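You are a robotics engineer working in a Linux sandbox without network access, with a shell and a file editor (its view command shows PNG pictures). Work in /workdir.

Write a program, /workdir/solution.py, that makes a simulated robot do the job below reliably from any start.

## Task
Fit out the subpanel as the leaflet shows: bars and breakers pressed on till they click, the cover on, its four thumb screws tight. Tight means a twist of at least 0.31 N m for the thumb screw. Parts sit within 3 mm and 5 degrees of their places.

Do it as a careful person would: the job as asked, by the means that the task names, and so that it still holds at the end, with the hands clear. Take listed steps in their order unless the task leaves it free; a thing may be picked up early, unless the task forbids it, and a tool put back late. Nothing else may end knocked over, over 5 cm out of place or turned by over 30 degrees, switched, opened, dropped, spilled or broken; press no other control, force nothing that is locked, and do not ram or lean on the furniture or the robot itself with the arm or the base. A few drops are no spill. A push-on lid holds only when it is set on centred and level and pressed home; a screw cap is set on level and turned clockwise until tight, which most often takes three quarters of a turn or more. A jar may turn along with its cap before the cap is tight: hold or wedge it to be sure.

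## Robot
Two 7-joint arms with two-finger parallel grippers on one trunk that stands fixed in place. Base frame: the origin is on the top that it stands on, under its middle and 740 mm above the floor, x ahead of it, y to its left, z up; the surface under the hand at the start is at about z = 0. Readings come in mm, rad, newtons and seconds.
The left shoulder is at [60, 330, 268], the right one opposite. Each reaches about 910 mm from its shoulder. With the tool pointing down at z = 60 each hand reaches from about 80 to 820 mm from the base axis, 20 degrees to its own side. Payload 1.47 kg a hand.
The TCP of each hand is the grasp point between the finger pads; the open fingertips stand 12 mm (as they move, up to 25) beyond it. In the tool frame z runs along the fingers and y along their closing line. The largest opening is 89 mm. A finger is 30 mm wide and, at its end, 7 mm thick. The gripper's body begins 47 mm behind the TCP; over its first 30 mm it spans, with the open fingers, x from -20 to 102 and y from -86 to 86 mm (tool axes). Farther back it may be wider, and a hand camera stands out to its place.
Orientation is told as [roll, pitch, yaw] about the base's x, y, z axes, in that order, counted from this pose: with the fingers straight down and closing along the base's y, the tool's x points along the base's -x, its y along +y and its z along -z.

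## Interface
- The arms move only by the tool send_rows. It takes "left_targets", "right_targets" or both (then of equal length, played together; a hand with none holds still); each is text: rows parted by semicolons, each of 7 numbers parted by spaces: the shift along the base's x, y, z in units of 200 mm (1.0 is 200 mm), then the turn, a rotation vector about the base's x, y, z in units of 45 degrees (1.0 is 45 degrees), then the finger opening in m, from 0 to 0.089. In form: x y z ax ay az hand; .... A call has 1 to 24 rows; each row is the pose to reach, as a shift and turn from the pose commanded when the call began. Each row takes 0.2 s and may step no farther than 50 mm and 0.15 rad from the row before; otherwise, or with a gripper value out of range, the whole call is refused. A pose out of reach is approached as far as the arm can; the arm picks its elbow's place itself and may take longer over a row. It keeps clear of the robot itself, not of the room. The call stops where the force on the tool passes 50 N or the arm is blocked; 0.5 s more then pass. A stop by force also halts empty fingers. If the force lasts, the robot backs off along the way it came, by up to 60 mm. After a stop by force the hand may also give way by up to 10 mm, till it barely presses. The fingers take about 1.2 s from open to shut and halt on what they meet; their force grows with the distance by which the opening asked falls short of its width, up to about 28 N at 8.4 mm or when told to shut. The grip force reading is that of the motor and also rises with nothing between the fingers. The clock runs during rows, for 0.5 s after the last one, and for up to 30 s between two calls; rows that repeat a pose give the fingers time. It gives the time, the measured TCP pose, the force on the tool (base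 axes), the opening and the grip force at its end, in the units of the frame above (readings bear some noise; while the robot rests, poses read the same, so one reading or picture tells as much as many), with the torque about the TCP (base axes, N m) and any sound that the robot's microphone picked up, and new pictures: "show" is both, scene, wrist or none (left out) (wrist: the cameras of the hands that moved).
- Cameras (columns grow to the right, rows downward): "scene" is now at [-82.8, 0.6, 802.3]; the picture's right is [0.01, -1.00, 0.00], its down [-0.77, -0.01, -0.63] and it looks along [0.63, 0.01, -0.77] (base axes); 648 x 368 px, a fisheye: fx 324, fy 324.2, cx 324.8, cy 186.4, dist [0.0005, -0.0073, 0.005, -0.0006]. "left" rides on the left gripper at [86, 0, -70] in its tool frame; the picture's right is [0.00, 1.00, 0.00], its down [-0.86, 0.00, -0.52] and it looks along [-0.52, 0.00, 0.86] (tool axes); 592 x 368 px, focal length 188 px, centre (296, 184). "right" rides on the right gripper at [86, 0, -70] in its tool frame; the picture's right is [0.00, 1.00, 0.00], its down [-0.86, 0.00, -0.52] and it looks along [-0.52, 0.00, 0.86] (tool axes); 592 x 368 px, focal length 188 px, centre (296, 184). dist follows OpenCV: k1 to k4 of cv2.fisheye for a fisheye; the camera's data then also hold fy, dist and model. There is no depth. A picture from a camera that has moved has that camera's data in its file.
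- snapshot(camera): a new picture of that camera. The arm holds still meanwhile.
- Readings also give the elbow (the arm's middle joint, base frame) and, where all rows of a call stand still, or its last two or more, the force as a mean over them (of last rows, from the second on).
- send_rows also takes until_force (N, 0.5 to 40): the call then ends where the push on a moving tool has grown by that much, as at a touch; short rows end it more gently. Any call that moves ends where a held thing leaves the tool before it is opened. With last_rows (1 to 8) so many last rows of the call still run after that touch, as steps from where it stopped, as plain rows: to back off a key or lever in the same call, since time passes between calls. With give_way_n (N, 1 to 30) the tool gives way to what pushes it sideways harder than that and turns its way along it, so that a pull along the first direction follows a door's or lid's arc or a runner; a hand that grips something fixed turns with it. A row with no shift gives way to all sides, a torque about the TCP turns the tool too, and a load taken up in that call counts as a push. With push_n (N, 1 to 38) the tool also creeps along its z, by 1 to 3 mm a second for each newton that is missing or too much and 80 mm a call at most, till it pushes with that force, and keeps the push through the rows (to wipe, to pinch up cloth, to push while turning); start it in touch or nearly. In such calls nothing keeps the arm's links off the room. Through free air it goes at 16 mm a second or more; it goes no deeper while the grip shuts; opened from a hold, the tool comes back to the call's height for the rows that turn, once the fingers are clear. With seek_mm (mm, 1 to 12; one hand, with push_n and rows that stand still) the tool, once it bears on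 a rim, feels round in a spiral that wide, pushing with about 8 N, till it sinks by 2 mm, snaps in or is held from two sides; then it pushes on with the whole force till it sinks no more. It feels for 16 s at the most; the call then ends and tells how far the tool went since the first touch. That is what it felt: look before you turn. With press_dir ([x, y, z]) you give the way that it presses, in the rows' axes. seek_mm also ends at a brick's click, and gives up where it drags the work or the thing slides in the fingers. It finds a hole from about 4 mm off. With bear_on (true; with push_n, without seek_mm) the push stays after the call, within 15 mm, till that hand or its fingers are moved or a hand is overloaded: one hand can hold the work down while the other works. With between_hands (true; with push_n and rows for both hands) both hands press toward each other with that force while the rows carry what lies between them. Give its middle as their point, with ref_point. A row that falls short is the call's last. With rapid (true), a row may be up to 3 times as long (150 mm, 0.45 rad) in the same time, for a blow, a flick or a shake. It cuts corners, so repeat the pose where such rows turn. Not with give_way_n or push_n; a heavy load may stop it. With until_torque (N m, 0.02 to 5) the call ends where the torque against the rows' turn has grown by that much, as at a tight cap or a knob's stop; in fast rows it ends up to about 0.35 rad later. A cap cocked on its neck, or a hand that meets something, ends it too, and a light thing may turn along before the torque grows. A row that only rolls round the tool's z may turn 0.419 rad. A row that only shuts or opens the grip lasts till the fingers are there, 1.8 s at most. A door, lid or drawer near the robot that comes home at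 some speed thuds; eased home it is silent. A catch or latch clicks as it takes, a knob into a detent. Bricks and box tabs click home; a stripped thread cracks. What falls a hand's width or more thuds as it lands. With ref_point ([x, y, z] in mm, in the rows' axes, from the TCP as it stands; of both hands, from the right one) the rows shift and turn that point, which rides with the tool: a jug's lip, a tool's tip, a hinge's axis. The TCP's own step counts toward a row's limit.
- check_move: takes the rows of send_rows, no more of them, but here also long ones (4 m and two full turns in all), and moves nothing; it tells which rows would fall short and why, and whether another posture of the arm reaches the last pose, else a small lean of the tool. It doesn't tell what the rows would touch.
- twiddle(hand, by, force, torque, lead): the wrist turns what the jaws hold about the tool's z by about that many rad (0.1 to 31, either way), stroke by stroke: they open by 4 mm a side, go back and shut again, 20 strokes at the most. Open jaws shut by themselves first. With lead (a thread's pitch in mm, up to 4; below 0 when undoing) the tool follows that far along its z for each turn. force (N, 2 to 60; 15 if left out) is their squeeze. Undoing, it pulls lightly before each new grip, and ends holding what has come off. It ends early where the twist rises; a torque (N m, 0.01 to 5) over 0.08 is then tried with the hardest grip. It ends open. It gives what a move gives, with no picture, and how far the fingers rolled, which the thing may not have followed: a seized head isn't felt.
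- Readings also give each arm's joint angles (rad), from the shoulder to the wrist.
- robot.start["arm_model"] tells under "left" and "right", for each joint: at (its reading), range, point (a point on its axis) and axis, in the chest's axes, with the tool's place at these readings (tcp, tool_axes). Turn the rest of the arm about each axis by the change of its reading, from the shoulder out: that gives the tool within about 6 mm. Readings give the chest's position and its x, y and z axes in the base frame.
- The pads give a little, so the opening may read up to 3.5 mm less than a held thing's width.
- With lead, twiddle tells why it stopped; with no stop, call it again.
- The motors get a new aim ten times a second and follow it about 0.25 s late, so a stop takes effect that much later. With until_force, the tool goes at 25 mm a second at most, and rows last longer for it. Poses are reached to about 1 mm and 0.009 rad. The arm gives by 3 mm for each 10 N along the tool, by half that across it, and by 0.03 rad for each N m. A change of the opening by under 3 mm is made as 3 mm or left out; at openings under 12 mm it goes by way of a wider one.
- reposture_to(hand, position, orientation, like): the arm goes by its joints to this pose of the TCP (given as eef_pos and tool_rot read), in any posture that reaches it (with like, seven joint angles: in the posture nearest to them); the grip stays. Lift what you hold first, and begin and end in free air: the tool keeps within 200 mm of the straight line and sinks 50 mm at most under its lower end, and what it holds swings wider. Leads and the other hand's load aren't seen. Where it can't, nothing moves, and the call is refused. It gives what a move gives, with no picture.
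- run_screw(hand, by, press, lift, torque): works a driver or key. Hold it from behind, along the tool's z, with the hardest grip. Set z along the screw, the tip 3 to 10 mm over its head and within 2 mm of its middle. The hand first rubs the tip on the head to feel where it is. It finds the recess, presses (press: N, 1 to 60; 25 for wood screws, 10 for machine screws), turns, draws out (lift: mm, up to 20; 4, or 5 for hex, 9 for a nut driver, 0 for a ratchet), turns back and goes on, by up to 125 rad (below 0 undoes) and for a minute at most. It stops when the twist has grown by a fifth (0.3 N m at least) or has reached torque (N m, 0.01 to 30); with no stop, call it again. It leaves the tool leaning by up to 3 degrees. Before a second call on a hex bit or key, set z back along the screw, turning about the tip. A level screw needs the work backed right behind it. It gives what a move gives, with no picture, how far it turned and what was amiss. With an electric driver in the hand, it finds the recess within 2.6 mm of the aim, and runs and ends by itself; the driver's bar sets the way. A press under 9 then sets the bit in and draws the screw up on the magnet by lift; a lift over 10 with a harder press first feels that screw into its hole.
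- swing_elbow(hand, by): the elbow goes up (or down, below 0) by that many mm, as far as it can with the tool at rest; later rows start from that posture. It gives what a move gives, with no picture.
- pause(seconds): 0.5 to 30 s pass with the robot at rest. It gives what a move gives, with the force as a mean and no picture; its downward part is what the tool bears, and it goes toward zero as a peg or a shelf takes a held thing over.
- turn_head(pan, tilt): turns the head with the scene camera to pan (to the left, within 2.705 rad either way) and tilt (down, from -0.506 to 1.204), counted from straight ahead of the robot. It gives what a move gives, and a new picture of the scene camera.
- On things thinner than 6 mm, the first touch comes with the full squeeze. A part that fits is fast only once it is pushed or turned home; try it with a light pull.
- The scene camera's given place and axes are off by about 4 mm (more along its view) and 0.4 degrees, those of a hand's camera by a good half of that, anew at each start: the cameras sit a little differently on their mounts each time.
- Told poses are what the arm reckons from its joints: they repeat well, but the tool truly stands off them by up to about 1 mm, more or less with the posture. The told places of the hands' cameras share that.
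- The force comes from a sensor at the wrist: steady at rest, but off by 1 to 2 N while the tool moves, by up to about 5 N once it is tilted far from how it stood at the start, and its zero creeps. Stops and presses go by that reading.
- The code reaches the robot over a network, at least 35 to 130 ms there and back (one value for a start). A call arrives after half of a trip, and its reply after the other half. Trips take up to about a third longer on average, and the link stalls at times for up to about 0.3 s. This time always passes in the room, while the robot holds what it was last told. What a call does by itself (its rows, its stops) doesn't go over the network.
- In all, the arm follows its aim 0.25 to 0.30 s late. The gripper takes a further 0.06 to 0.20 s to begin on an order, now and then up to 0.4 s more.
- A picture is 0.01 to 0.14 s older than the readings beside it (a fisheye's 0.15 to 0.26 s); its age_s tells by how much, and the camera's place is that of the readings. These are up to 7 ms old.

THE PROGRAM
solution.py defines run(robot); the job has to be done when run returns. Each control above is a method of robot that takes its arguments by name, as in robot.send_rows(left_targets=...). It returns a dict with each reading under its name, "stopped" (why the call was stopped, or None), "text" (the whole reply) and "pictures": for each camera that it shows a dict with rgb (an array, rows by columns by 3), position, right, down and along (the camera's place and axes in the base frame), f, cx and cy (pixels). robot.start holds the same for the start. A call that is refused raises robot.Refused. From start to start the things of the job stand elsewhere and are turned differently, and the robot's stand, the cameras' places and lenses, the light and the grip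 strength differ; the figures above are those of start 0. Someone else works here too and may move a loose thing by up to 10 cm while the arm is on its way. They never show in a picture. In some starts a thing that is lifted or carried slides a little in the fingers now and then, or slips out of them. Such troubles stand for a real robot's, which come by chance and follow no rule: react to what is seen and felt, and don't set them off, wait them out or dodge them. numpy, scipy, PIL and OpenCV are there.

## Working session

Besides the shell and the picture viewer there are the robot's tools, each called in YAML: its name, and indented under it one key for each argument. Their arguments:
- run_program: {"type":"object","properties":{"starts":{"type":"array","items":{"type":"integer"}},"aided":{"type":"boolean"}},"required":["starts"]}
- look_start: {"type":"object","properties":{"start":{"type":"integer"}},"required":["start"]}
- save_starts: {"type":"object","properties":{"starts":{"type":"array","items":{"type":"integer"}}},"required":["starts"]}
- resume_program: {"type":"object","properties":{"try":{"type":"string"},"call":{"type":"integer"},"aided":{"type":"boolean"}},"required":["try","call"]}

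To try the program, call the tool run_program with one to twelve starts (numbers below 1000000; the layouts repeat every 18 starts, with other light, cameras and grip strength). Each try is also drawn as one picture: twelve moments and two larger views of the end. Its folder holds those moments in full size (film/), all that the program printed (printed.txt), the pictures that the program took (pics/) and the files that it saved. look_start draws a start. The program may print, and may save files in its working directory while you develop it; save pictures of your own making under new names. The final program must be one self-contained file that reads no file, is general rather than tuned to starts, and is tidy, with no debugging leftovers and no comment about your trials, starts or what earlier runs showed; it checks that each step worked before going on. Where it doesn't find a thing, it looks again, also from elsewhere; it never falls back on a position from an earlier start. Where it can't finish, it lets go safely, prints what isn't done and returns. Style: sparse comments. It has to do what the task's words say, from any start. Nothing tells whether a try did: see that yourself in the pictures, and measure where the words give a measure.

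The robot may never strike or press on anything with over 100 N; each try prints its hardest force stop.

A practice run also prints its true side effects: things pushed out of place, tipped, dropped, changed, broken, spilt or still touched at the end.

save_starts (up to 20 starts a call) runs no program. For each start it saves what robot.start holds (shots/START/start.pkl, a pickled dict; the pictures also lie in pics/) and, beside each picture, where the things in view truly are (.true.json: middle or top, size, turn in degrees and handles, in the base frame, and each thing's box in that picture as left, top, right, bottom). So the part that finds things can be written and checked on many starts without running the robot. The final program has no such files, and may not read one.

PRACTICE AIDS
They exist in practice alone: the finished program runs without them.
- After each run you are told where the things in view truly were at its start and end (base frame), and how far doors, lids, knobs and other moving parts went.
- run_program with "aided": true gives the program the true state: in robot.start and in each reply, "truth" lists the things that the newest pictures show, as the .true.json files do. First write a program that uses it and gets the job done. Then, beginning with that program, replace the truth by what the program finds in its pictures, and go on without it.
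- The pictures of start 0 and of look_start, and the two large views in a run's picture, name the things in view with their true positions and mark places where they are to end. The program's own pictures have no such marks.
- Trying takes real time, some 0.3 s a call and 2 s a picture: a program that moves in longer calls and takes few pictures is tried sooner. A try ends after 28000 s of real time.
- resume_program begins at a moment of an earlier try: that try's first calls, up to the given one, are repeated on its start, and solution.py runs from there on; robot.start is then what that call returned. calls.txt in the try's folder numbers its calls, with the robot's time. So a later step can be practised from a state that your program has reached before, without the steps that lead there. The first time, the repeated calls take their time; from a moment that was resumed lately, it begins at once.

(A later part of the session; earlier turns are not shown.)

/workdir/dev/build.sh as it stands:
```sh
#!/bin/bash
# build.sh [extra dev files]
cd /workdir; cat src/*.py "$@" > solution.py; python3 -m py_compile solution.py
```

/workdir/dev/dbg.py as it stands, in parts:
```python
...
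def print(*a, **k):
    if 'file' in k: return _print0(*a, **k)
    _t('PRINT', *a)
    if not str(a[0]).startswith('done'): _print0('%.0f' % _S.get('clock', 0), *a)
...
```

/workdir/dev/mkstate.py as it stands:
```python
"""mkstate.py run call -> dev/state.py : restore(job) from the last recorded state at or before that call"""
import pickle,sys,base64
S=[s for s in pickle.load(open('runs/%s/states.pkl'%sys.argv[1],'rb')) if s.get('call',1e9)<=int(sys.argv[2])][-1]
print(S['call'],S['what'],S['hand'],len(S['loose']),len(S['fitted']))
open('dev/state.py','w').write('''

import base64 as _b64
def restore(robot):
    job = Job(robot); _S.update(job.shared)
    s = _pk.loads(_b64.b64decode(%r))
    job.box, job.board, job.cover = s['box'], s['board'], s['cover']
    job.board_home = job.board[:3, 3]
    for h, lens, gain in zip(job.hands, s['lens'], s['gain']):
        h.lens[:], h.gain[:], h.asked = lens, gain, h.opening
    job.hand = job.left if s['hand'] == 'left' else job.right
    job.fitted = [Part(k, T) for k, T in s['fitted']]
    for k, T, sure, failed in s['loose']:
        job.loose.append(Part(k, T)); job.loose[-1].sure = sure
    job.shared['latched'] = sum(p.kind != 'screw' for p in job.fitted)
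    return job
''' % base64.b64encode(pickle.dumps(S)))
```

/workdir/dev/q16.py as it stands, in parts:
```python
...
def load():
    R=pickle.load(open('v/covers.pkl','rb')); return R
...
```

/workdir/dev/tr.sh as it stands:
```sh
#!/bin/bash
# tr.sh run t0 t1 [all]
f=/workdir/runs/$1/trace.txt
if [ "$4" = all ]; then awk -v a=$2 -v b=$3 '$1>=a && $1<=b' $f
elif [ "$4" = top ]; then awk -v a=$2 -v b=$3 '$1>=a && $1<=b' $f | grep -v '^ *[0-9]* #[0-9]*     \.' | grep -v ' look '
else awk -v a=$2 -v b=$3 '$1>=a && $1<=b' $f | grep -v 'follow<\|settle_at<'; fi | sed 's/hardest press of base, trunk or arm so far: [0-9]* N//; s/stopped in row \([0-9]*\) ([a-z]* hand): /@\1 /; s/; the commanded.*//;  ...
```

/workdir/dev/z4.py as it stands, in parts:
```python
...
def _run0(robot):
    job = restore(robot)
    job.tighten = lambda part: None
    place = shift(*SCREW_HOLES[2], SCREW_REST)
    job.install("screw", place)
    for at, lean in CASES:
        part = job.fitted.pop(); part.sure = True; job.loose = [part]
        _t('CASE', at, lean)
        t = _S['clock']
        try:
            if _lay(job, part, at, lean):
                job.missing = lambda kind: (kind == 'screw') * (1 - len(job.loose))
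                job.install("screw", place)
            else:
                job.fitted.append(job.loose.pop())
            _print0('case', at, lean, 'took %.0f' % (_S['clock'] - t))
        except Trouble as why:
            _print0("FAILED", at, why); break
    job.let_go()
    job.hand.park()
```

resume_program:
  try: "047_start1042"
  call: 503
  aided: true

```text
start 1042: the program ran to its end; ended at 1511 s after 264 calls; force stops 0; side effects: none; picture: runs/048_start1042/film.png
truly, at the start (base frame, mm): dead front cover middle [501.0, -557.0, 37.0], turned -108.0 degrees; double breaker middle [424.0, 292.0, 51.0], turned 87.0 degrees; plug-on breaker middle [529.0, 91.0, 51.0], turned 87.0 degrees; plug-on breaker middle [540.0, 306.0, 51.0], turned 87.0 degrees; plug-on breaker middle [414.0, 96.0, 51.0], turned 87.0 degrees; plug-on breaker middle [532.0, 144.0, 51.0], turned 87.0 degrees; plug-on breaker middle [418.0, 159.0, 51.0], turned 87.0 degrees; plug-on breaker middle [537.0, 252.0, 51.0], turned 87.0 degrees; plug-on breaker middle [535.0, 198.0, 51.0], turned 87.0 degrees; plug-on breaker middle [421.0, 222.0, 51.0], turned 87.0 degrees; neutral bar middle [704.0, 185.0, 6.0], turned 93.0 degrees; ground bar middle [652.0, 60.0, 23.0], turned -95.0 degrees; thumb screw middle [615.0, 104.0, 21.0], turned 87.0 degrees; thumb screw middle [618.0, 164.0, 21.0], turned 87.0 degrees; thumb screw middle [621.0, 224.0, 21.0], turned 87.0 degrees; thumb screw middle [624.0, 372.0, 12.0], turned -15.0 degrees
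truly, at the end (base frame, mm): dead front cover middle [495.0, -121.0, 74.0], turned -89.0 degrees; double breaker middle [497.0, -221.0, 47.0], turned 91.0 degrees; plug-on breaker middle [496.0, -183.0, 47.0], turned 91.0 degrees; plug-on breaker middle [496.0, -158.0, 47.0], turned 91.0 degrees; plug-on breaker middle [495.0, -132.0, 47.0], turned 91.0 degrees; plug-on breaker middle [495.0, -107.0, 47.0], turned 91.0 degrees; plug-on breaker middle [494.0, -82.0, 47.0], turned 91.0 degrees; plug-on breaker middle [493.0, -5.0, 47.0], turned 91.0 degrees; plug-on breaker middle [494.0, -31.0, 47.0], turned 91.0 degrees; plug-on breaker middle [494.0, -56.0, 47.0], turned 91.0 degrees; thumb screw middle [614.0, -131.0, 9.0], turned 6.0 degrees; thumb screw middle [537.0, 158.0, 27.0], turned 11.0 degrees; thumb screw middle [312.0, -142.0, 12.0], turned 40.0 degrees; cover rest middle [505.0, -458.0, 10.0], turned 106.0 degrees; breaker board middle [515.0, 199.0, 9.0], turned 89.0 degrees; subpanel box middle [495.0, -120.0, 28.0], turned 91.0 degrees
case (116, 100, 2) (12, -3, 0) took 105
1190 screw: it is not where it was; trying again
case (116, -20, 2) (-12, -3, 0) took 200
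1404 screw: it slipped out of the fingers; trying again
case (-116, 90, 2) (12, 3, 0) took 161
FAILED (-116, -60, 2) the left hand met something on its way down
end 1511.1 calls 264 pics 53 cpu 70
```

```bash
cd /workdir && dev/tr.sh 048_start1042 900 1520 top | cut -c1-200 | grep -v "fit track\|in_hand" | head -70; dev/tr.sh 048_start1042 1360 1520 all | grep '^[0-9 ]*#[0-9]* \.' | cut -c1-170 | tail -52
```

```text
 954 #0 INSTALL screw [ 83 148 51]
 964 #6 found screw 2 [('0.66', '[605.8 167.4 6.7] tilt 0 yaw 0.0')] cpu 0
 964 #6 INSPECT screw [606 167.3 20.8] -> [605.8 167.4 6.7] tilt 0 yaw 0.0 cpu 1
 964 #6 PLAN screw [605.8 167.4 6.7] tilt 0 yaw 0.0 -> [581.1 27.8 51 ] tilt 0 yaw -74.9 left cost 4 w 25 op 37 rel 35 g [0 0 39.8] leans 0 0 cpu 1.4
 971 #10 fit pick d [-0.2 0.1 0 ] turn [ 0 0 0] m 0.80
1011 #24 CASE (116, 100, 2) (12, -3, 0)
1022 #28 fit pick d [ 0 0 0] turn [0 0 0] m 0.69
1048 #42 INSTALL screw [ 83 148 51]
1054 #47 found screw 2 [('0.67', '[605.6 107 6.7] tilt 0 yaw -0.2')] cpu 0
1058 #51 found screw 2 [('0.66', '[605.1 107.3 6.7] tilt 0 yaw 0.9')] cpu 0
1058 #51 INSPECT screw [613.9 -22.6 19.8] -> [605.1 107.3 6.7] tilt 0 yaw 0.9 cpu 1
1067 #59 SURVEY cpu 1 board [516.3 198.9 0 ] tilt 0 yaw -1.0
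1067 #59 screw [605.1 107.3 6.7] tilt 0 yaw 0.9
1067 #59 PLAN screw [605.1 107.3 6.7] tilt 0 yaw 0.9 -> [581.9 28.5 51 ] tilt 0 yaw -75.3 left cost 4 w 25 op 37 rel 35 g [0 0 39.8] leans 0 0 cpu 1.3
1077 #63 fit pick d [-0.3 0.3 0 ] turn [ 0 0 0] m 0.81
1116 #76 CASE (116, -20, 2) (-12, -3, 0)
1125 #80 fit pick d [0.2 0.5 0 ] turn [ 0 0 0] m 0.68
1152 #94 INSTALL screw [ 83 148 51]
1159 #99 found screw 2 [('0.63', '[618 -13.9 1.9] tilt 56 yaw 55.0')] cpu 1
1164 #103 found screw 2 [('0.59', '[618.1 -13.3 1.7] tilt 56 yaw 55.1')] cpu 0
1172 #107 found screw 4 [('0.63', '[618.1 -13.1 1.6] tilt 56 yaw 59.6')] cpu 1
1172 #107 INSPECT screw [ 613.3 -136.8 19.8] -> [618.1 -13.1 1.6] tilt 56 yaw 59.6 cpu 2
1172 #107 PLAN screw [618.1 -13.1 1.6] tilt 56 yaw 59.6 -> [581.7 28.4 51 ] tilt 0 yaw -30.2 right cost 296 w 25 op 31 rel 35 g [-12.9 -3.4 43 ] leans 13 60 cpu 3.4
1172 #107 ASKEW
1172 #107 PLAN screw [618.1 -13.1 1.6] tilt 56 yaw 59.6 -> [450.5 189.1 19.8] tilt 56 yaw -60.4 left cost 124 w 30 op 42 rel 40 g [-15.1 1.7 27.3] leans 1 1 cpu 1.4
1190 #112 fit pick d [1 0.9 0 ] turn [0 0 0] m 0.32
1190 #112 PRINT screw: it is not where it was; trying again
1190 #112 LET GO
1198 #120 found screw 2 [('0.51', '[615.7 -9.7 0 ] tilt 55 yaw 46.0')] cpu 2
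1207 #124 found screw 4 [('0.58', '[ 614 -143.1 -0.1] tilt 56 yaw 88.2')] cpu 4
1220 #129 found screw 2 [('0.62', '[617.2 -13 0.6] tilt 56 yaw 52.4')] cpu 1
1220 #129 INSPECT screw [624 -3 9.5] -> [617.2 -13 0.6] tilt 56 yaw 52.4 cpu 7
1220 #129 PLAN none screw [617.2 -13 0.6] tilt 56 yaw 52.4 cpu 3.9
1220 #129 ASKEW
1220 #129 PLAN screw [617.2 -13 0.6] tilt 56 yaw 52.4 -> [447.8 170.9 19.8] tilt 56 yaw 37.4 left cost 125 w 30 op 42 rel 40 g [-15.1 0.5 27.4] leans 1 1 cpu 1.4
1235 #134 fit pick d [1 1.2 0 ] turn [0 0 0] m 0.39
1265 #152 found screw 2 [('0.63', '[447.5 169.4 18.3] tilt 57 yaw 36.8')] cpu 0
1265 #152 INSPECT screw [456.3 178.9 27.7] -> [447.5 169.4 18.3] tilt 57 yaw 36.8 cpu 0
1265 #152 PLAN screw [447.5 169.4 18.3] tilt 57 yaw 36.8 -> [582.2 28.1 51 ] tilt 0 yaw -75.1 left cost 24 w 25 op 37 rel 35 g [-11.8 -0.8 39.6] leans 34 22 cpu 1.2
1274 #157 fit pick d [-0.9 -0.5 0 ] turn [0 0 0] m 0.57
1316 #172 CASE (-116, 90, 2) (12, 3, 0)
1326 #176 fit pick d [-1.1 -0.4 0 ] turn [ 0 0 0] m 0.77
1352 #190 INSTALL screw [ 83 148 51]
1361 #195 found screw 2 [('0.45', '[381.8 -23.4 2.1] tilt 56 yaw -85.6')] cpu 2
1370 #199 found screw 4 [('0.44', '[381.5 -23.5 1.8] tilt 56 yaw -83.6')] cpu 4
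1370 #199 INSPECT screw [382.9 -32.5 19.8] -> [381.5 -23.5 1.8] tilt 56 yaw -83.6 cpu 6
1370 #199 PLAN none screw [381.5 -23.5 1.8] tilt 56 yaw -83.6 cpu 6.8
1370 #199 ASKEW
1370 #199 PLAN screw [381.5 -23.5 1.8] tilt 56 yaw -83.6 -> [449.4 188.3 19.8] tilt 56 yaw -53.6 left cost 120 w 31 op 43 rel 41 g [-13.8 -3.6 25.8] leans 2 2 cpu 1.5
1389 #203 fit pick d [-4 -4 0] turn [ 0 0 0] m 0.00
1404 #210 PRINT screw: it slipped out of the fingers; trying again
1404 #210 LET GO
1411 #216 found screw 2 [('0.60', '[607.4 226.6 6.7] tilt 0 yaw 0.1')] cpu 0
1416 #220 found screw 2 [('0.65', '[607 226.9 6.7] tilt 0 yaw 0.4')] cpu 0
1416 #220 INSPECT screw [456.2 177.4 27.7] -> [607 226.9 6.7] tilt 0 yaw 0.4 cpu 1
1425 #228 SURVEY cpu 1 board [515.8 198.7 0 ] tilt 0 yaw -1.1
1425 #228 screw [607 226.9 6.7] tilt 0 yaw 0.4
1425 #228 PLAN screw [607 226.9 6.7] tilt 0 yaw 0.4 -> [581.2 28.4 51 ] tilt 0 yaw -75.0 left cost 3 w 25 op 37 rel 35 g [0 0 39.8] leans 0 0 cpu 1.4
1434 #232 fit pick d [-0.1 0.2 0 ] turn [0 0 0] m 0.79
1476 #246 CASE (-116, -60, 2) (-12, 5, 0)
1484 #250 fit pick d [-2.7 1.3 0 ] turn [ 0 0 0] m 0.66
1504 #260 LET GO
1511 #264 END
```

```bash
cd /workdir && dev/tr.sh 048_start1042 1220 1266 all | cut -c1-190; echo; dev/tr.sh 048_start1042 1370 1406 all | cut -c1-190
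```

```text
1220 #128  r swing<travel<view_from<close_views [ 614.3 -131.3 130 ] ln [0 0] yaw 120 F [-0.1 0.8 1.4] op 88.4 J [ 39 30 -24 95 14 58 71]
1220 #129 look 29 r view_from<close_views<inspect<refind
1220 #129 found screw 2 [('0.62', '[617.2 -13 0.6] tilt 56 yaw 52.4')] cpu 1
1220 #129 INSPECT screw [624 -3 9.5] -> [617.2 -13 0.6] tilt 56 yaw 52.4 cpu 7
1220 #129 PLAN none screw [617.2 -13 0.6] tilt 56 yaw 52.4 cpu 3.9
1220 #129 ASKEW
1220 #129 PLAN screw [617.2 -13 0.6] tilt 56 yaw 52.4 -> [447.8 170.9 19.8] tilt 56 yaw 37.4 left cost 125 w 30 op 42 rel 40 g [-15.1 0.5 27.4] leans 1 1 cpu 1.4
1228 #130  r swing<travel<park<use [ 420 -470.4 280.4] ln [0 0] yaw -150 F [ 0.5 -0.1 1.8] op 88.4 J [ 8 -20 -25 126 -9 72 -43]
1231 #131  l swing<travel<pick<bring_nearer [623.3 -0.5 128.6] ln [0 1] yaw -180 F [-0.1 -0.3 0.1] op 88.8 J [ 44 44 -21 72 16 67 22]
1232 #132  l grip<travel<pick<bring_nearer [623.5 -0.4 128.4] ln [0 1] yaw -180 F [-0.3 -0.2 -0.3] op 41.6 J [ 44 44 -21 72 16 67 22]
1235 #133  l ease_to<travel<pick<bring_nearer [623 0.4 72.8] ln [0 1] yaw -180 F [-0.2 -0.3 -0.1] op 41.6 J [ 44 48 -20 75 17 61 21]
1235 #134 look 30 l pick<bring_nearer
1235 #134 fit pick d [1 1.2 0 ] turn [0 0 0] m 0.39
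1236 #135  l swing<pick<bring_nearer [624.6 1.6 70.1] ln [0 1] yaw -180 F [-0.4 -0.1 -0.1] op 41.6 J [ 45 49 -23 75 20 61 20]
1241 #136  l ease_to<pick<bring_nearer [624.5 1.4 28.4] ln [0 1] yaw -180 F [-0.1 -0.2 0 ] op 41.6 J [ 45 52 -21 76 21 56 19]
1242 #137  l grip<pick<bring_nearer [625.3 1.2 29.8] ln [0 1] yaw -180 F [ 0.4 -0.2 2.4] op 25.6 J [ 45 52 -21 76 21 57 19]
1245 #138  l ease_to<draw_out<lift<bring_nearer [624.4 1.2 42.4] ln [0 1] yaw -180 F [-0.2 -0.2 -0.6] op 25.6 J [ 45 51 -22 76 20 58 20]
1247 #139  l rise<lift<bring_nearer [624.5 1.6 136.3] ln [0 1] yaw -180 F [-0.2 -0.1 -0.5] op 25.6 J [ 45 44 -23 71 17 69 22]
1249 #140  l swing<travel<put<bring_nearer [457.9 181.7 135.3] ln [0 1] yaw 165 F [-0.3 -0.1 -0.5] op 25.6 J [ 42 -1 -21 134 0 47 6]
1252 #141  l ease_to<travel<put<bring_nearer [458.4 181.8 79.1] ln [0 1] yaw 165 F [ 0 -0.2 -0.4] op 25.6 J [ 41 7 -20 137 4 38 3]
1252 #142 look 31 l put<bring_nearer
1252 #142 in_hand d [0 0 0] turn [0 0 0] m 0.31
1253 #143  l swing<put<bring_nearer [458.2 181.8 78.9] ln [0 1] yaw 165 F [-0.2 -0.1 -0.4] op 25.6 J [ 41 7 -20 137 4 38 3]
1254 #144  l ease_to<feel_in<put<bring_nearer [458.4 181.3 57.8] ln [0 1] yaw 165 F [-0.2 -0.1 -0.4] op 25.6 J [ 40 10 -20 137 6 34 1]
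1257 #145  l ease_to<arrived<feel_in<put [458.3 181.4 47.9] ln [0 1] yaw 165 F [-1.1 0.4 2.5] op 25.2 J [ 40 11 -19 137 8 33 0]
1258 #146  l grip<release<put<bring_nearer [458.1 181.4 46.4] ln [0 1] yaw 165 F [-0.2 -0.2 0 ] op 40.0 J [ 40 12 -19 137 8 33 0]
1260 #147  l rise<travel<view_from<close_views [457.9 181.5 128.8] ln [0 1] yaw 165 F [ 0 -0.3 -0.4] op 40.0 J [ 40 0 -20 134 0 46 5]
1261 #148  l swing<travel<view_from<close_views [456.5 178.9 130.2] ln [0 0] yaw 180 F [-0.2 -0.3 -0.4] op 40.0 J [ 40 -1 -19 135 0 46 21]
1263 #149  l grip<travel<view_from<close_views [456.5 179 130.2] ln [0 0] yaw 180 F [-0.1 -0.3 -0.3] op 88.4 J [ 40 -1 -19 135 0 46 21]
1263 #150 look 32 l view_from<close_views<inspect<refind
1265 #151  l swing<travel<view_from<close_views [456.5 178.7 130 ] ln [ 0 0] yaw 90 F [-0.2 -0.2 -0.3] op 88.4 J [ 39 -1 -18 135 -1 45 -69]
1265 #152 look 33 l view_from<close_views<inspect<refind
1265 #152 found screw 2 [('0.63', '[447.5 169.4 18.3] tilt 57 yaw 36.8')] cpu 0
1265 #152 INSPECT screw [456.3 178.9 27.7] -> [447.5 169.4 18.3] tilt 57 yaw 36.8 cpu 0
1265 #152 PLAN screw [447.5 169.4 18.3] tilt 57 yaw 36.8 -> [582.2 28.1 51 ] tilt 0 yaw -75.1 left cost 24 w 25 op 37 rel 35 g [-11.8 -0.8 39.6] leans 34 22 cpu 1.2

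1370 #198  l swing<travel<view_from<close_views [383 -32.4 129.9] ln [0 0] yaw -150 F [-0.3 -0.3 -0.3] op 88.8 J [ 70 11 -22 122 5 48 74]
1370 #199 look 40 l view_from<close_views<inspect<refind
1370 #199 found screw 4 [('0.44', '[381.5 -23.5 1.8] tilt 56 yaw -83.6')] cpu 4
1370 #199 INSPECT screw [382.9 -32.5 19.8] -> [381.5 -23.5 1.8] tilt 56 yaw -83.6 cpu 6
1370 #199 PLAN none screw [381.5 -23.5 1.8] tilt 56 yaw -83.6 cpu 6.8
1370 #199 ASKEW
1370 #199 PLAN screw [381.5 -23.5 1.8] tilt 56 yaw -83.6 -> [449.4 188.3 19.8] tilt 56 yaw -53.6 left cost 120 w 31 op 43 rel 41 g [-13.8 -3.6 25.8] leans 2 2 cpu 1.5
1384 #200  l swing<travel<pick<bring_nearer [379.1 -37.4 128.8] ln [0 2] yaw -180 F [-0.2 -0.2 -0.4] op 88.8 J [ 66 12 -18 120 6 50 44]
1386 #201  l grip<travel<pick<bring_nearer [379 -37.5 128.8] ln [0 2] yaw -180 F [-0.1 -0.3 -0.3] op 43.2 J [ 66 12 -18 120 6 50 44]
1389 #202  l ease_to<travel<pick<bring_nearer [379.5 -37.3 72.6] ln [0 2] yaw -180 F [-0.2 -0.2 -0.3] op 43.2 J [ 64 18 -16 123 9 42 42]
1389 #203 look 41 l pick<bring_nearer
1389 #203 fit pick d [-4 -4 0] turn [ 0 0 0] m 0.00
1390 #204  l swing<pick<bring_nearer [379.8 -37.5 69.7] ln [0 2] yaw -180 F [ 0 -0.1 -0.1] op 43.2 J [ 69 19 -21 123 12 42 40]
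1394 #205  l ease_to<pick<bring_nearer [379.4 -37.7 27.7] ln [0 2] yaw -180 F [-0.2 -0.2 -0.2] op 43.2 J [ 67 24 -19 123 15 36 37]
1396 #206  l grip<pick<bring_nearer [380.4 -38.6 31.1] ln [0 2] yaw -180 F [-1.1 0.4 6 ] op 24.8 J [ 67 24 -19 123 15 37 38]
1398 #207  l ease_to<draw_out<lift<bring_nearer [379.4 -37.5 41.1] ln [0 2] yaw -180 F [-0.3 -0.2 -0.5] op 24.8 J [ 68 22 -19 123 14 38 38]
1400 #208  l rise<lift<bring_nearer [378.9 -37.3 136.4] ln [0 2] yaw -180 F [-0.2 -0.1 -0.6] op 24.8 J [ 69 11 -21 120 7 51 44]
1403 #209  l swing<travel<put<bring_nearer [455.9 174.8 135.2] ln [-1 2] yaw -150 F [-0.2 -0.3 -0.4] op 24.8 J [ 54 0 -33 133 2 48 50]
1404 #210  l ease_to<travel<put<bring_nearer [455.3 174.1 109.8] ln [-1 2] yaw -150 F [-0.2 -0.3 -0.5] T [ 60 -40 -20] op 0.0 @6 the held thing left the tool
1404 #210 PRINT screw: it slipped out of the fingers; trying again
1404 #210 LET GO
1405 #211  l rise<let_go [455.8 174.7 128.4] ln [-1 1] yaw -150 F [-0.1 -0.2 -0.4] op 0.0 J [ 53 1 -32 134 2 47 49]
```

```bash
cd /workdir && ls runs/048_start1042/pics | grep png | tr '\n' ' ' | cut -c1-1200
```

```text
552_right.png 556_left.png 558_left.png 562_left.png 570_left.png 581_left.png 598_left.png 600_left.png 602_left.png 604_left.png 606_left.png 609_left.png 611_left.png 613_left.png 617_left.png 625_left.png 635_left.png 652_right.png 654_right.png 656_right.png 658_right.png 660_right.png 662_right.png 668_left.png 672_left.png 674_left.png 676_left.png 678_left.png 680_left.png 683_right.png 685_right.png 690_left.png 699_left.png 707_left.png 709_left.png 714_left.png 723_left.png 734_left.png 751_left.png 753_left.png 755_left.png 757_left.png 762_left.png 773_left.png 775_left.png 777_left.png 779_left.png 781_left.png 783_left.png 785_left.png 787_left.png 791_left.png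 799_left.png 810_left.png 
```

```bash
cd /workdir && python3 - <<'E'
import cv2,numpy as np,pickle
L=pickle.load(open('runs/048_start1042/log.pkl','rb'))
def im(i): 
    a=cv2.imdecode(L[i]['rgb'],1)[...,::-1]; a=cv2.resize(a[90:330,146:446],None,fx=1.45,fy=1.45,interpolation=cv2.INTER_CUBIC).copy()
    cv2.putText(a,str(i),(5,16),0,.55,(0,255,255),2); return a
ids=[4,5,22,30,31,37,38,40,41]
t=[im(i) for i in ids]
cv2.imwrite('v/m.png',np.vstack([np.hstack(t[i:i+3]) for i in range(0,9,3)]))
for i in (30,31,37,41,42):
    print(i,[(x['name'],x.get('middle'),x.get('turn')) if 'name' in x else x for x in (L[i]['truth'] or []) if 'screw' in str(x)][:4] if not isinstance(L[i]['truth'],dict) else str(L[i]['truth'])[:600])
E
```

```text
30 [('thumb screw', None, None), ('thumb screw', None, None), ('thumb screw', None, None)]
31 [('thumb screw', None, None), ('thumb screw', None, None), ('thumb screw', None, None)]
37 [('thumb screw', None, None), ('thumb screw', None, None), ('thumb screw', None, None), ('thumb screw', None, None)]
41 [('thumb screw', None, None), ('thumb screw', None, None), ('thumb screw', None, None)]
42 [('thumb screw', None, None), ('thumb screw', None, None), ('thumb screw', None, None)]
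```

View /workdir/v/m.png

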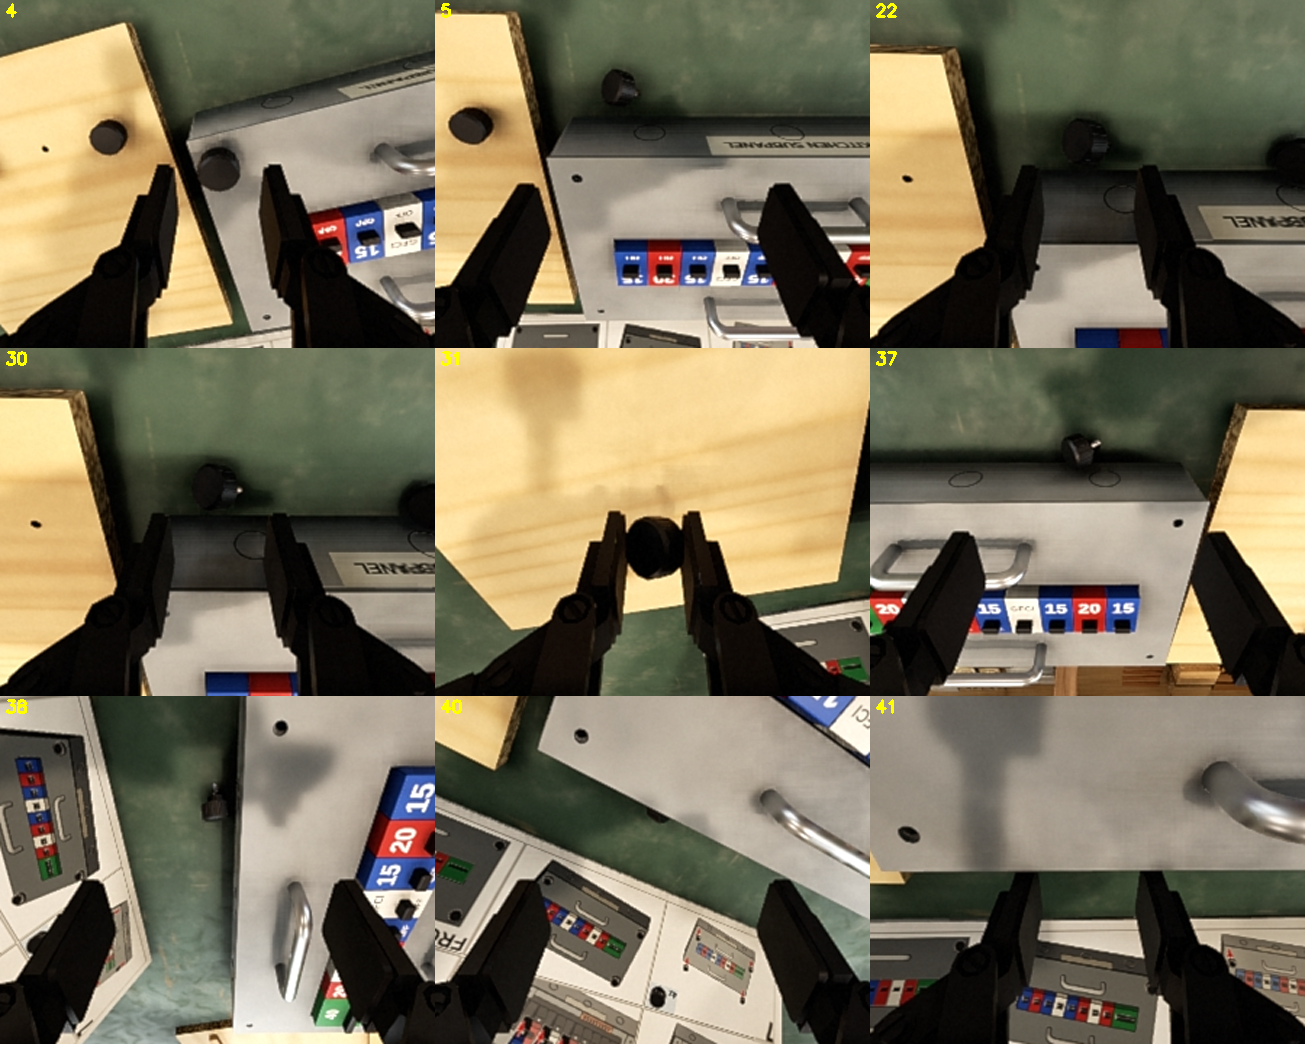

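```bash
cd /workdir && dev/tr.sh 048_start1042 1476 1512 all | cut -c1-190; grep -n "#75[0-9] " runs/047_start1042/trace.txt | cut -c1-150 | head -14
```

```text
1476 #246  l grip<release<put<bring_nearer [576.4 29.9 90.7] ln [ 0 0] yaw -180 F [-0.3 -0.2 -0.5] op 34.4 J [ 47 34 -20 95 14 53 22]
1476 #246 CASE (-116, -60, 2) (-12, 5, 0)
1481 #247  l rise<travel<pick [575 29.9 125 ] ln [ 0 0] yaw 180 F [-0.2 0 -0.7] op 34.4 J [ 47 32 -21 93 12 58 23]
1482 #248  l swing<travel<pick [568.9 26.1 134.7] ln [ 2 -7] yaw -165 F [-0.2 -0.4 -0.4] op 34.4 J [ 50 27 -21 100 5 49 45]
1484 #249  l grip<travel<pick [569.1 26.2 135.1] ln [ 2 -7] yaw -164 F [-0.1 -0.2 -0.6] op 37.6 J [ 50 27 -21 100 5 50 45]
1484 #250 look 52 l pick
1484 #250 fit pick d [-2.7 1.3 0 ] turn [ 0 0 0] m 0.66
1484 #251  l swing<pick [566.8 26.5 132.6] ln [ 2 -7] yaw -164 F [-0.2 -0.3 -0.5] op 37.6 J [ 50 27 -21 101 5 49 45]
1490 #252  l ease_to<pick [566.8 27.1 88.3] ln [ 2 -7] yaw -164 F [-0.1 -0.2 -0.6] op 37.6 J [ 50 30 -19 103 6 43 44]
1491 #253  l grip<pick [566.9 27.1 88.6] ln [ 2 -7] yaw -164 F [-0.3 -0.2 -0.2] op 24.8 J [ 50 30 -19 103 6 43 44]
1492 #254  l ease_to<draw_out<lift [567 27 88.8] ln [ 2 -7] yaw -164 F [-0.2 -0.3 -0.5] T [ 60 -30 -20] op 24.8 @3 TOUCH
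1493 #255  l draw_out<lift [567.1 27 88.6] ln [ 2 -7] yaw -164 F [-0.3 -0.1 1.6] op 24.8 J [ 50 30 -19 103 6 43 45]
1494 #256  l draw_out<lift [568 24.8 88.5] ln [ 3 -7] yaw -152 F [-0.2 0.3 2.3] op 24.8 J [ 52 32 -22 101 7 45 56]
1497 #257  l ease_to<draw_out<lift [567.9 25.6 101.7] ln [ 3 -7] yaw -153 F [-0.1 -0.2 -0.6] op 24.8 J [ 52 30 -22 101 6 47 56]
1498 #258  l rise<lift [567.7 25.5 141.4] ln [ 3 -7] yaw -153 F [ 0 -0.3 -0.6] op 24.8 J [ 52 27 -23 99 5 52 57]
1500 #259  l swing<travel [ 376.1 -171.7 141.8] ln [-12 -3] yaw -179 F [-0.2 -0.1 -0.4] op 24.4 J [ 77 23 -22 107 19 42 45]
1504 #260  l ease_to<travel [ 376.7 -171.9 81.6] ln [-12 -3] yaw -179 F [-0.4 -0.1 -0.8] T [ 10 -40 -10] op 24.4 @15 TOUCH
1504 #260 LET GO
1505 #261  l ease_to<let_go [ 376.2 -172.1 78.9] ln [-12 -3] yaw -179 F [-0.6 -0.3 -0.6] T [ 60 -20 0] op 24.4 @4 TOUCH
1507 #262  l grip<release<let_go [ 374.2 -172.6 78.6] ln [-12 -3] yaw -179 F [-0.2 -0.2 -0.4] op 30.4 J [ 74 29 -18 109 23 34 42]
1508 #263  l rise<let_go [ 374 -172.3 134.3] ln [-12 -3] yaw -179 F [-0.3 -0.4 -0.5] op 30.4 J [ 76 23 -21 108 19 41 45]
1511 #264  l swing<travel<park [420.5 469.4 280 ] ln [0 0] yaw 150 F [-0.2 -0.1 -0.6] op 30.4 J [ 7 -20 -25 126 -8 72 -43]
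1511 #264 END
940:1855 #750     . l rise<tighten [580.9  27.8 128.6] ln [-0.  0.] yaw -128 F [ 0.1 -0.5 -0.7] op 37.6 J [34 31 -5 91  4 58 80]
941:1856 #751     . l swing<travel<view_from<refind_box [ 478.3 -119.1  240.4] ln [-0. -0.] yaw 180 F [-0.2 -0.5 -0.7] op 37.6 J [ 61  30 -19  76  10 
942:1858 #752     . l grip<travel<view_from<refind_box [ 478.4 -118.9  239.8] ln [-0. -0.] yaw -180 F [ 0.1 -0.6 -0.5] op 88.4 J [ 61  30 -19  76  10 
943:1858 #753    look 102 l view_from<refind_box<tighten
944:1858 #753   fit track_box d [-75.1 -75.6   0. ] turn [ 0.  0. 16.] m 0.87
945:1858 #753 PRINT done: thumb screw 3
946:1858 #753 INSTALL screw [-83. 148.  51.]
947:1861 #754     . l swing<travel<view_from<close_views [625.4 373.9 130.1] ln [-0. -0.] yaw -180 F [-0.2 -0.4 -0.6] op 88.4 J [ 14  26 -21 101  11  
948:1861 #755    look 103 l view_from<close_views<inspect<refind
949:1864 #756     . l swing<travel<view_from<close_views [625.7 372.5 130.6] ln [ 0. -0.] yaw -90 F [ 0.  -0.7 -0.6] op 88.4 J [ 15  26 -22 101  12  5
950:1864 #757    look 104 l view_from<close_views<inspect<refind
951:1864 #757   found screw 2 [('0.67', '[620.8 358.8  10.8] tilt 89 yaw 72.7')] cpu 0
952:1864 #757 INSPECT screw [625.7 372.6  11.1] -> [620.8 358.8  10.8] tilt 89 yaw 72.7 cpu 0
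953:1864 #757 PLAN screw [620.8 358.8  10.8] tilt 89 yaw 72.7 -> [476.3 224.8  30.3] tilt 90 yaw 0.0 left cost 175 w 25 op 37 rel 35 g [-18.3  -0.   2
```

```bash
cd /workdir && python3 dev/mkstate.py 047_start1042 753 && sed -i 's/SCREW_HOLES\[2\]/SCREW_HOLES[3]/; /job.missing = lambda/d; s/_print0("FAILED", at, why); break/_print0("FAILED", at, why); job.let_go(); job.loose = []; job.install("screw", place)/' dev/z4.py && cat > dev/z5.py <<'E'
CASES = [((116, 100, 2), (12, -3, 0)), ((116, -20, 2), (-12, -3, 0)), ((-116, 90, 2), (12, 3, 0)), ((-116, 40, 2), (-12, 5, 0)),
         ((116, -90, 2), (10, -8, 0)), ((-116, 60, 2), (10, -6, 0)), ((20, -182, 2), (-3, 12, 0)), ((116, 0, 2), (-10, -8, 0)), ((0, 181, 2), (3, -12, 0))]
E
dev/build.sh dev/dbg.py dev/state.py dev/z4.py dev/z5.py
```

```text
753 inspect left 0 14
```

resume_program:
  try: "047_start1042"
  call: 753
  aided: true

```text
start 1042: the program ran to its end; ended at 3644 s after 796 calls; force stops 0; side effects: none; picture: runs/049_start1042/film.png
truly, at the start (base frame, mm): dead front cover middle [501.0, -557.0, 37.0], turned -108.0 degrees; double breaker middle [424.0, 292.0, 51.0], turned 87.0 degrees; plug-on breaker middle [529.0, 91.0, 51.0], turned 87.0 degrees; plug-on breaker middle [540.0, 306.0, 51.0], turned 87.0 degrees; plug-on breaker middle [414.0, 96.0, 51.0], turned 87.0 degrees; plug-on breaker middle [532.0, 144.0, 51.0], turned 87.0 degrees; plug-on breaker middle [418.0, 159.0, 51.0], turned 87.0 degrees; plug-on breaker middle [537.0, 252.0, 51.0], turned 87.0 degrees; plug-on breaker middle [535.0, 198.0, 51.0], turned 87.0 degrees; plug-on breaker middle [421.0, 222.0, 51.0], turned 87.0 degrees; neutral bar middle [704.0, 185.0, 6.0], turned 93.0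 degrees; ground bar middle [652.0, 60.0, 23.0], turned -95.0 degrees; thumb screw middle [615.0, 104.0, 21.0], turned 87.0 degrees; thumb screw middle [618.0, 164.0, 21.0], turned 87.0 degrees; thumb screw middle [621.0, 224.0, 21.0], turned 87.0 degrees; thumb screw middle [624.0, 372.0, 12.0], turned -15.0 degrees
truly, at the end (base frame, mm): dead front cover middle [497.0, -118.0, 74.0], turned -90.0 degrees; double breaker middle [497.0, -220.0, 47.0], turned 90.0 degrees; plug-on breaker middle [497.0, -182.0, 47.0], turned 90.0 degrees; plug-on breaker middle [497.0, -156.0, 47.0], turned 90.0 degrees; plug-on breaker middle [497.0, -131.0, 47.0], turned 90.0 degrees; plug-on breaker middle [497.0, -105.0, 47.0], turned 90.0 degrees; plug-on breaker middle [498.0, -80.0, 47.0], turned 90.0 degrees; plug-on breaker middle [498.0, -4.0, 47.0], turned 90.0 degrees; plug-on breaker middle [498.0, -29.0, 47.0], turned 90.0 degrees; plug-on breaker middle [498.0, -55.0, 47.0], turned 90.0 degrees; thumb screw middle [580.0, -266.0, 62.0], turned 65.0 degrees; thumb screw middle [414.0, -266.0, 62.0], turned -28.0 degrees; thumb screw middle [581.0, 30.0, 62.0], turned -59.0 degrees; thumb screw middle [415.0, 30.0, 65.0], turned -50.0 degrees; cover rest middle [505.0, -458.0, 10.0], turned 106.0 degrees; breaker board middle [515.0, 199.0, 9.0], turned 89.0 degrees
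2051 screw: it is not where it was; trying again
case (116, 100, 2) (12, -3, 0) took 194
case (116, -20, 2) (-12, -3, 0) took 164
case (-116, 90, 2) (12, 3, 0) took 98
2519 screw: it is not where it was; trying again
case (-116, 40, 2) (-12, 5, 0) took 215
FAILED (116, -90, 2) the right hand met something on its way down
2907 screw: it slipped out of the fingers; trying again
3122 screw: it does not go into its place; trying again
case (-116, 60, 2) (10, -6, 0) took 137
case (20, -182, 2) (-3, 12, 0) took 141
case (116, 0, 2) (-10, -8, 0) took 160
cannot lay (0, 181, 2)
case (0, 181, 2) (3, -12, 0) took 0
end 3644.2 calls 796 pics 159 cpu 262
```

```bash
cd /workdir && dev/tr.sh 049_start1042 1990 3700 top | cut -c1-175 | grep -v "fit track\|in_hand\|INSTALL\|found" | sed 's/tilt/t/g; s/screw //' | head -110
```

```text
2035 #89 INSPECT [614.6 -22.7 19.8] -> [621.1 -16.1 -0.3] t 56 yaw -116.4 cpu 3
2035 #89 PLAN none [621.1 -16.1 -0.3] t 56 yaw -116.4 cpu 5.5
2035 #89 ASKEW
2035 #89 PLAN [621.1 -16.1 -0.3] t 56 yaw -116.4 -> [449.7 188.5 19.8] t 56 yaw -56.4 left cost 129 w 30 op 42 rel 40 g [-17.1 7.8 24.9] leans 1 1 cpu 1.7
2051 #93 fit pick d [-0.1 0.4 0 ] turn [0 0 0] m 0.24
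2051 #93 PRINT screw: it is not where it was; trying again
2051 #93 LET GO
2074 #105 INSPECT [616.3 -26.7 7.7] -> [621.1 -15.9 -0.1] t 56 yaw -115.6 cpu 3
2074 #105 PLAN none [621.1 -15.9 -0.1] t 56 yaw -115.6 cpu 5.7
2074 #105 ASKEW
2074 #105 PLAN [621.1 -15.9 -0.1] t 56 yaw -115.6 -> [449.6 188.4 19.8] t 56 yaw -55.6 left cost 129 w 30 op 42 rel 40 g [-17 8 24.8] leans 0 0 cpu 1.6
2090 #109 fit pick d [-0.6 0.6 0 ] turn [0 0 0] m 0.22
2120 #127 INSPECT [456.5 179 27.8] -> [448.2 190.5 17.7] t 56 yaw -60.8 cpu 0
2120 #127 PLAN [448.2 190.5 17.7] t 56 yaw -60.8 -> [417 28.7 51 ] t 0 yaw 44.6 left cost 26 w 25 op 37 rel 35 g [-11.1 0.4 40.8] leans 26 30 cpu 1.7
2127 #131 fit pick d [-0.2 0.9 0 ] turn [0 0 0] m 0.54
2169 #145 CASE (116, -20, 2) (-12, -3, 0)
2185 #150 fit pick d [-2.3 -0.9 0 ] turn [ 0 0 0] m 0.71
2230 #170 INSPECT [ 613.7 -137.7 19.8] -> [ 616 -144.7 1.7] t 56 yaw 91.2 cpu 7
2230 #170 PLAN none [ 616 -144.7 1.7] t 56 yaw 91.2 cpu 6.3
2230 #170 ASKEW
2230 #170 PLAN [ 616 -144.7 1.7] t 56 yaw 91.2 -> [425 110.9 19.8] t 56 yaw 136.2 right cost 203 w 31 op 43 rel 41 g [-15.3 -3.5 27.2] leans 2 2 cpu 2.6
2251 #174 fit pick d [0.1 0.2 0 ] turn [0 0 0] m 0.48
2282 #192 INSPECT [416.5 119 27.7] -> [428 109.5 19.5] t 56 yaw 142.6 cpu 0
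2282 #192 PLAN [428 109.5 19.5] t 56 yaw 142.6 -> [417.1 29.3 51 ] t 0 yaw 149.4 right cost 24 w 25 op 37 rel 35 g [-10.2 0 39.1] leans 26 30 cpu 1.1
2292 #197 fit pick d [-0.2 -0.6 0 ] turn [0 0 0] m 0.70
2333 #211 CASE (-116, 90, 2) (12, 3, 0)
2349 #216 fit pick d [0.9 0 0 ] turn [ 0 0 0] m 0.84
2382 #232 INSPECT [382.2 -32.9 19.8] -> [377.6 -26.5 -0.2] t 56 yaw 179.3 cpu 1
2382 #232 PLAN [377.6 -26.5 -0.2] t 56 yaw 179.3 -> [414.4 28 51 ] t 0 yaw -119.9 left cost 48 w 25 op 37 rel 35 g [-13.7 0.1 37 ] leans 4 52 cpu 1.2
2390 #236 fit pick d [0.1 0 0 ] turn [0 0 0] m 0.45
2432 #250 CASE (-116, 40, 2) (-12, 5, 0)
2447 #255 fit pick d [0.9 0.4 0 ] turn [ 0 0 0] m 0.68
2496 #281 INSPECT [382.7 -77.1 19.7] -> [383.6 -84.7 2.1] t 56 yaw 85.5 cpu 7
2496 #281 PLAN none [383.6 -84.7 2.1] t 56 yaw 85.5 cpu 6.9
2496 #281 ASKEW
2496 #281 PLAN [383.6 -84.7 2.1] t 56 yaw 85.5 -> [451.5 189.6 19.8] t 56 yaw -64.5 left cost 124 w 31 op 43 rel 41 g [-13.7 8.4 25.4] leans 1 1 cpu 1.9
2519 #286 fit pick d [-1.5 -0.8 0 ] turn [0 0 0] m 0.27
2519 #286 PRINT screw: it is not where it was; trying again
2519 #286 LET GO
2544 #298 INSPECT [384.5 -73 10 ] -> [383.8 -84.5 2.1] t 56 yaw 83.5 cpu 6
2544 #298 PLAN none [383.8 -84.5 2.1] t 56 yaw 83.5 cpu 7.4
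2544 #298 ASKEW
2544 #298 PLAN [383.8 -84.5 2.1] t 56 yaw 83.5 -> [449.3 188.2 19.8] t 56 yaw -51.5 left cost 125 w 31 op 43 rel 41 g [-14.2 7.6 25.5] leans 2 2 cpu 1.9
2562 #302 fit pick d [-2.2 -0.7 0 ] turn [ 0 0 0] m 0.32
2605 #327 INSPECT [456.5 179 27.7] -> [456.3 195.6 17.8] t 57 yaw -86.0 cpu 1
2605 #327 PLAN [456.3 195.6 17.8] t 57 yaw -86.0 -> [416.5 28.8 51 ] t 0 yaw 44.7 left cost 27 w 25 op 37 rel 35 g [-14.6 -1.2 38.8] leans 27 30 cpu 1.9
2615 #332 fit pick d [-0.7 1.4 0 ] turn [0 0 0] m 0.66
2646 #345 CASE (116, -90, 2) (10, -8, 0)
2664 #350 fit pick d [-1.2 -1.8 0 ] turn [ 0 0 0] m 0.83
2681 #357 LET GO
2699 #370 SURVEY cpu 5 board [516.8 198.9 0 ] t 0 yaw -1.1
2699 #370 HUNT screw
2722 #380 INSPECT [427.5 61.7 22 ] -> None cpu 6
2740 #388 INSPECT [389.5 33.7 22 ] -> None cpu 6
2766 #398 INSPECT [507.4 59.4 22 ] -> None cpu 7
2783 #406 INSPECT [593.4 59.4 22 ] -> None cpu 6
2806 #418 INSPECT [ 411.2 -183.1 22 ] -> None cpu 5
2835 #432 INSPECT [ 587.2 -299.1 22 ] -> [ 612.7 -164.3 28.2] t 180 yaw 179.2 cpu 7
2835 #432 PLAN [ 612.7 -164.3 28.2] t 180 yaw 179.2 -> [456.8 178.9 45.9] t 180 yaw 180.0 right cost 218 w 5 op 17 rel 15 g [ -4 0 -16.2] leans 0 0 cpu 6.7
2853 #436 fit pick d [ 0.2 -0.1 0 ] turn [0 0 0] m 0.40
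2882 #454 INSPECT [456.8 178.9 31.8] -> [456.8 179.4 45.9] t 180 yaw 178.7 cpu 0
2882 #454 PLAN [456.8 179.4 45.9] t 180 yaw 178.7 -> [500.4 225.3 30.3] t 90 yaw 15.0 right cost 157 w 5 op 17 rel 15 g [ 0 -17.8 -11.3] leans 30 60 cpu 5.5
2895 #458 fit pick d [-0.9 -0.1 0 ] turn [0 0 0] m 0.65
2907 #463 PRINT screw: it slipped out of the fingers; trying again
2907 #463 LET GO
2916 #468 INSPECT [456 179.5 31.8] -> [461.2 171.6 45.9] t 180 yaw -179.6 cpu 0
2916 #468 PLAN [461.2 171.6 45.9] t 180 yaw -179.6 -> [500.4 225.3 30.3] t 90 yaw 15.0 right cost 157 w 5 op 17 rel 15 g [ 0 -17.8 -11.3] leans 30 60 cpu 5.7
2932 #473 fit pick d [-1.1 -0.5 0 ] turn [0 0 0] m 0.65
2968 #492 INSPECT [496.8 238.9 30.3] -> [502.9 227.3 28.5] t 91 yaw -115.0 cpu 0
2968 #492 PLAN [502.9 227.3 28.5] t 91 yaw -115.0 -> [476.8 224.8 30.3] t 90 yaw 180.0 left cost 171 w 25 op 37 rel 35 g [-18.3 0.2 21.5] leans 1 0 cpu 2.1
2978 #496 fit pick d [0.3 0.3 0 ] turn [ 0 0 0] m 0.66
3007 #514 INSPECT [476.8 238.9 30.3] -> [478 224.5 30.1] t 90 yaw 91.2 cpu 0
3007 #514 PLAN [478 224.5 30.1] t 90 yaw 91.2 -> [416.5 29.8 51 ] t 0 yaw 44.4 left cost 76 w 25 op 37 rel 35 g [-16.7 0 36.8] leans 52 37 cpu 1.9
3016 #519 fit pick d [-1.1 2.9 0 ] turn [0 0 0] m 0.51
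3122 #556 PRINT screw: it does not go into its place; trying again
3122 #556 LET GO
3131 #563 INSPECT [476.6 241.5 30.1] -> [477.9 224.8 30 ] t 90 yaw 92.1 cpu 0
3131 #563 PLAN [477.9 224.8 30 ] t 90 yaw 92.1 -> [416.4 30 51 ] t 0 yaw -120.3 left cost 77 w 25 op 37 rel 35 g [-17.7 0 35.1] leans 37 52 cpu 1.8
3141 #568 fit pick d [ 0.1 -0.6 0 ] turn [ 0 0 0] m 0.76
3185 #582 CASE (-116, 60, 2) (10, -6, 0)
3193 #587 fit pick d [-1 1 0] turn [0 0 0] m 0.77
3243 #611 INSPECT [381.5 -60.3 19.8] -> [370.8 -32 12.2] t 90 yaw -168.4 cpu 5
3243 #611 PLAN [370.8 -32 12.2] t 90 yaw -168.4 -> [496.8 224.8 30.3] t 90 yaw 137.8 left cost 189 w 25 op 37 rel 35 g [-18.3 0 9.5] leans 0 0 cpu 1.2
3254 #615 fit pick d [1.2 0.1 0 ] turn [0 0 0] m 0.58
3286 #633 INSPECT [496.8 238.9 30.3] -> [497.5 226.1 30.1] t 90 yaw 90.3 cpu 0
3286 #633 PLAN [497.5 226.1 30.1] t 90 yaw 90.3 -> [416.4 30 51 ] t 0 yaw 74.7 left cost 76 w 25 op 37 rel 35 g [-17.7 0 35.1] leans 37 52 cpu 1.8
3294 #638 fit pick d [-1.2 1.3 0 ] turn [0 0 0] m 0.64
3322 #653 CASE (20, -182, 2) (-3, 12, 0)
3337 #658 fit pick d [-2 -2.2 0 ] turn [ 0 0 0] m 0.64
3379 #681 INSPECT [ 522.4 -298.3 19.8] -> [ 521.8 -317.5 12.4] t 90 yaw -0.8 cpu 4
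3379 #681 PLAN [ 521.8 -317.5 12.4] t 90 yaw -0.8 -> [460.4 192.5 30.3] t 90 yaw -57.2 right cost 191 w 28 op 40 rel 38 g [-18.1 0 14.1] leans 0 0 cpu 1.4
3387 #685 fit pick d [-0.1 0.3 0 ] turn [ 0 0 0] m 0.60
3420 #703 INSPECT [456.8 178.9 30.3] -> [459.3 193.6 30.2] t 90 yaw -103.9 cpu 0
3420 #703 PLAN [459.3 193.6 30.2] t 90 yaw -103.9 -> [417.4 31.3 51 ] t 0 yaw -120.2 left cost 80 w 25 op 37 rel 35 g [-17.7 0 35.1] leans 37 52 cpu 2.1
3434 #708 fit pick d [-0.3 1.7 0 ] turn [0 0 0] m 0.68
3463 #722 CASE (116, 0, 2) (-10, -8, 0)
3478 #727 fit pick d [-1.6 -1.6 0 ] turn [ 0 0 0] m 0.81
3522 #753 INSPECT [ 614 -114.8 19.7] -> [ 619.7 -120.6 0.5] t 56 yaw 112.8 cpu 3
3522 #753 PLAN none [ 619.7 -120.6 0.5] t 56 yaw 112.8 cpu 6.5
3522 #753 ASKEW
3522 #753 PLAN [ 619.7 -120.6 0.5] t 56 yaw 112.8 -> [414.3 130.3 19.8] t 56 yaw -82.2 right cost 208 w 30 op 42 rel 40 g [-17.4 -10.3 24.2] leans 3 3 cpu 3.2
3541 #757 fit pick d [-0.2 -0.4 0 ] turn [0 0 0] m 0.44
3573 #775 INSPECT [416.8 118.9 27.8] -> [414.9 133.6 19.7] t 56 yaw -79.0 cpu 0
3573 #775 PLAN [414.9 133.6 19.7] t 56 yaw -79.0 -> [417.4 31.3 51 ] t 0 yaw -150.2 right cost 20 w 25 op 37 rel 35 g [-9.1 0 40.1] leans 41 15 cpu 1.5
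3582 #780 fit pick d [-0.3 0 0 ] turn [0 0 0] m 0.75
3623 #794 CASE (0, 181, 2) (3, -12, 0)
3623 #794 LET GO
3644 #796 END
```

```bash
cd /workdir && dev/tr.sh 049_start1042 2670 2690 all | cut -c1-190 | head; dev/build.sh; cp -r src src_v7; (timeout 560 python3 dev/q23.py src red "range(45)" 2)
```

```text
2670 #352  r ease_to<pick [419.2 41.6 88.9] ln [-7 2] yaw -106 F [0.5 0.2 0.1] op 36.9 J [ 63 24 -18 109 5 54 -31]
2671 #353  r grip<pick [419.3 41.6 89.1] ln [-7 2] yaw -106 F [0.6 0.3 0.3] op 24.8 J [ 63 24 -18 109 5 54 -31]
2674 #354  r ease_to<draw_out<lift [418.8 41.6 102.9] ln [-7 2] yaw -106 F [ 0.6 0.2 -0.1] op 24.8 J [ 63 23 -18 109 4 56 -30]
2675 #355  r rise<lift [418.8 41.7 141.8] ln [-7 2] yaw -106 F [0.5 0.2 0.3] op 24.8 J [ 63 20 -18 106 3 62 -30]
2677 #356  r swing<travel [ 621.7 -215.4 143.8] ln [10 -1] yaw -180 F [0.7 0.5 0.3] op 24.8 J [ 28 25 -23 101 23 56 -6]
2681 #357  r ease_to<travel [ 622.1 -215.4 72.9] ln [10 -1] yaw -180 F [1.9 0.4 0 ] T [-70 120 -20] op 24.8 @15 TOUCH
2681 #357 LET GO
2684 #358  r ease_to<let_go [ 622.4 -216.2 57 ] ln [10 -1] yaw -180 F [ 3.4 0.7 -0.6] T [-50 80 -20] op 24.8 @10 TOUCH
2685 #359  r grip<release<let_go [ 622 -217.6 59.3] ln [10 -1] yaw -180 F [0.8 0.4 0.2] op 30.4 J [ 26 32 -19 104 28 46 -11]
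2687 #360  r rise<let_go [ 621.6 -217.3 132.6] ln [10 -1] yaw -180 F [ 0.6 0.6 -0.2] op 30.4 J [ 27 25 -21 102 23 54 -6]
edge {'ok': 14, 'pushed': 1}
far {'ok': 21, 'pushed': 1}
near {'ok': 8}
cpu [ 2.   3.6 22. ]
[]
```

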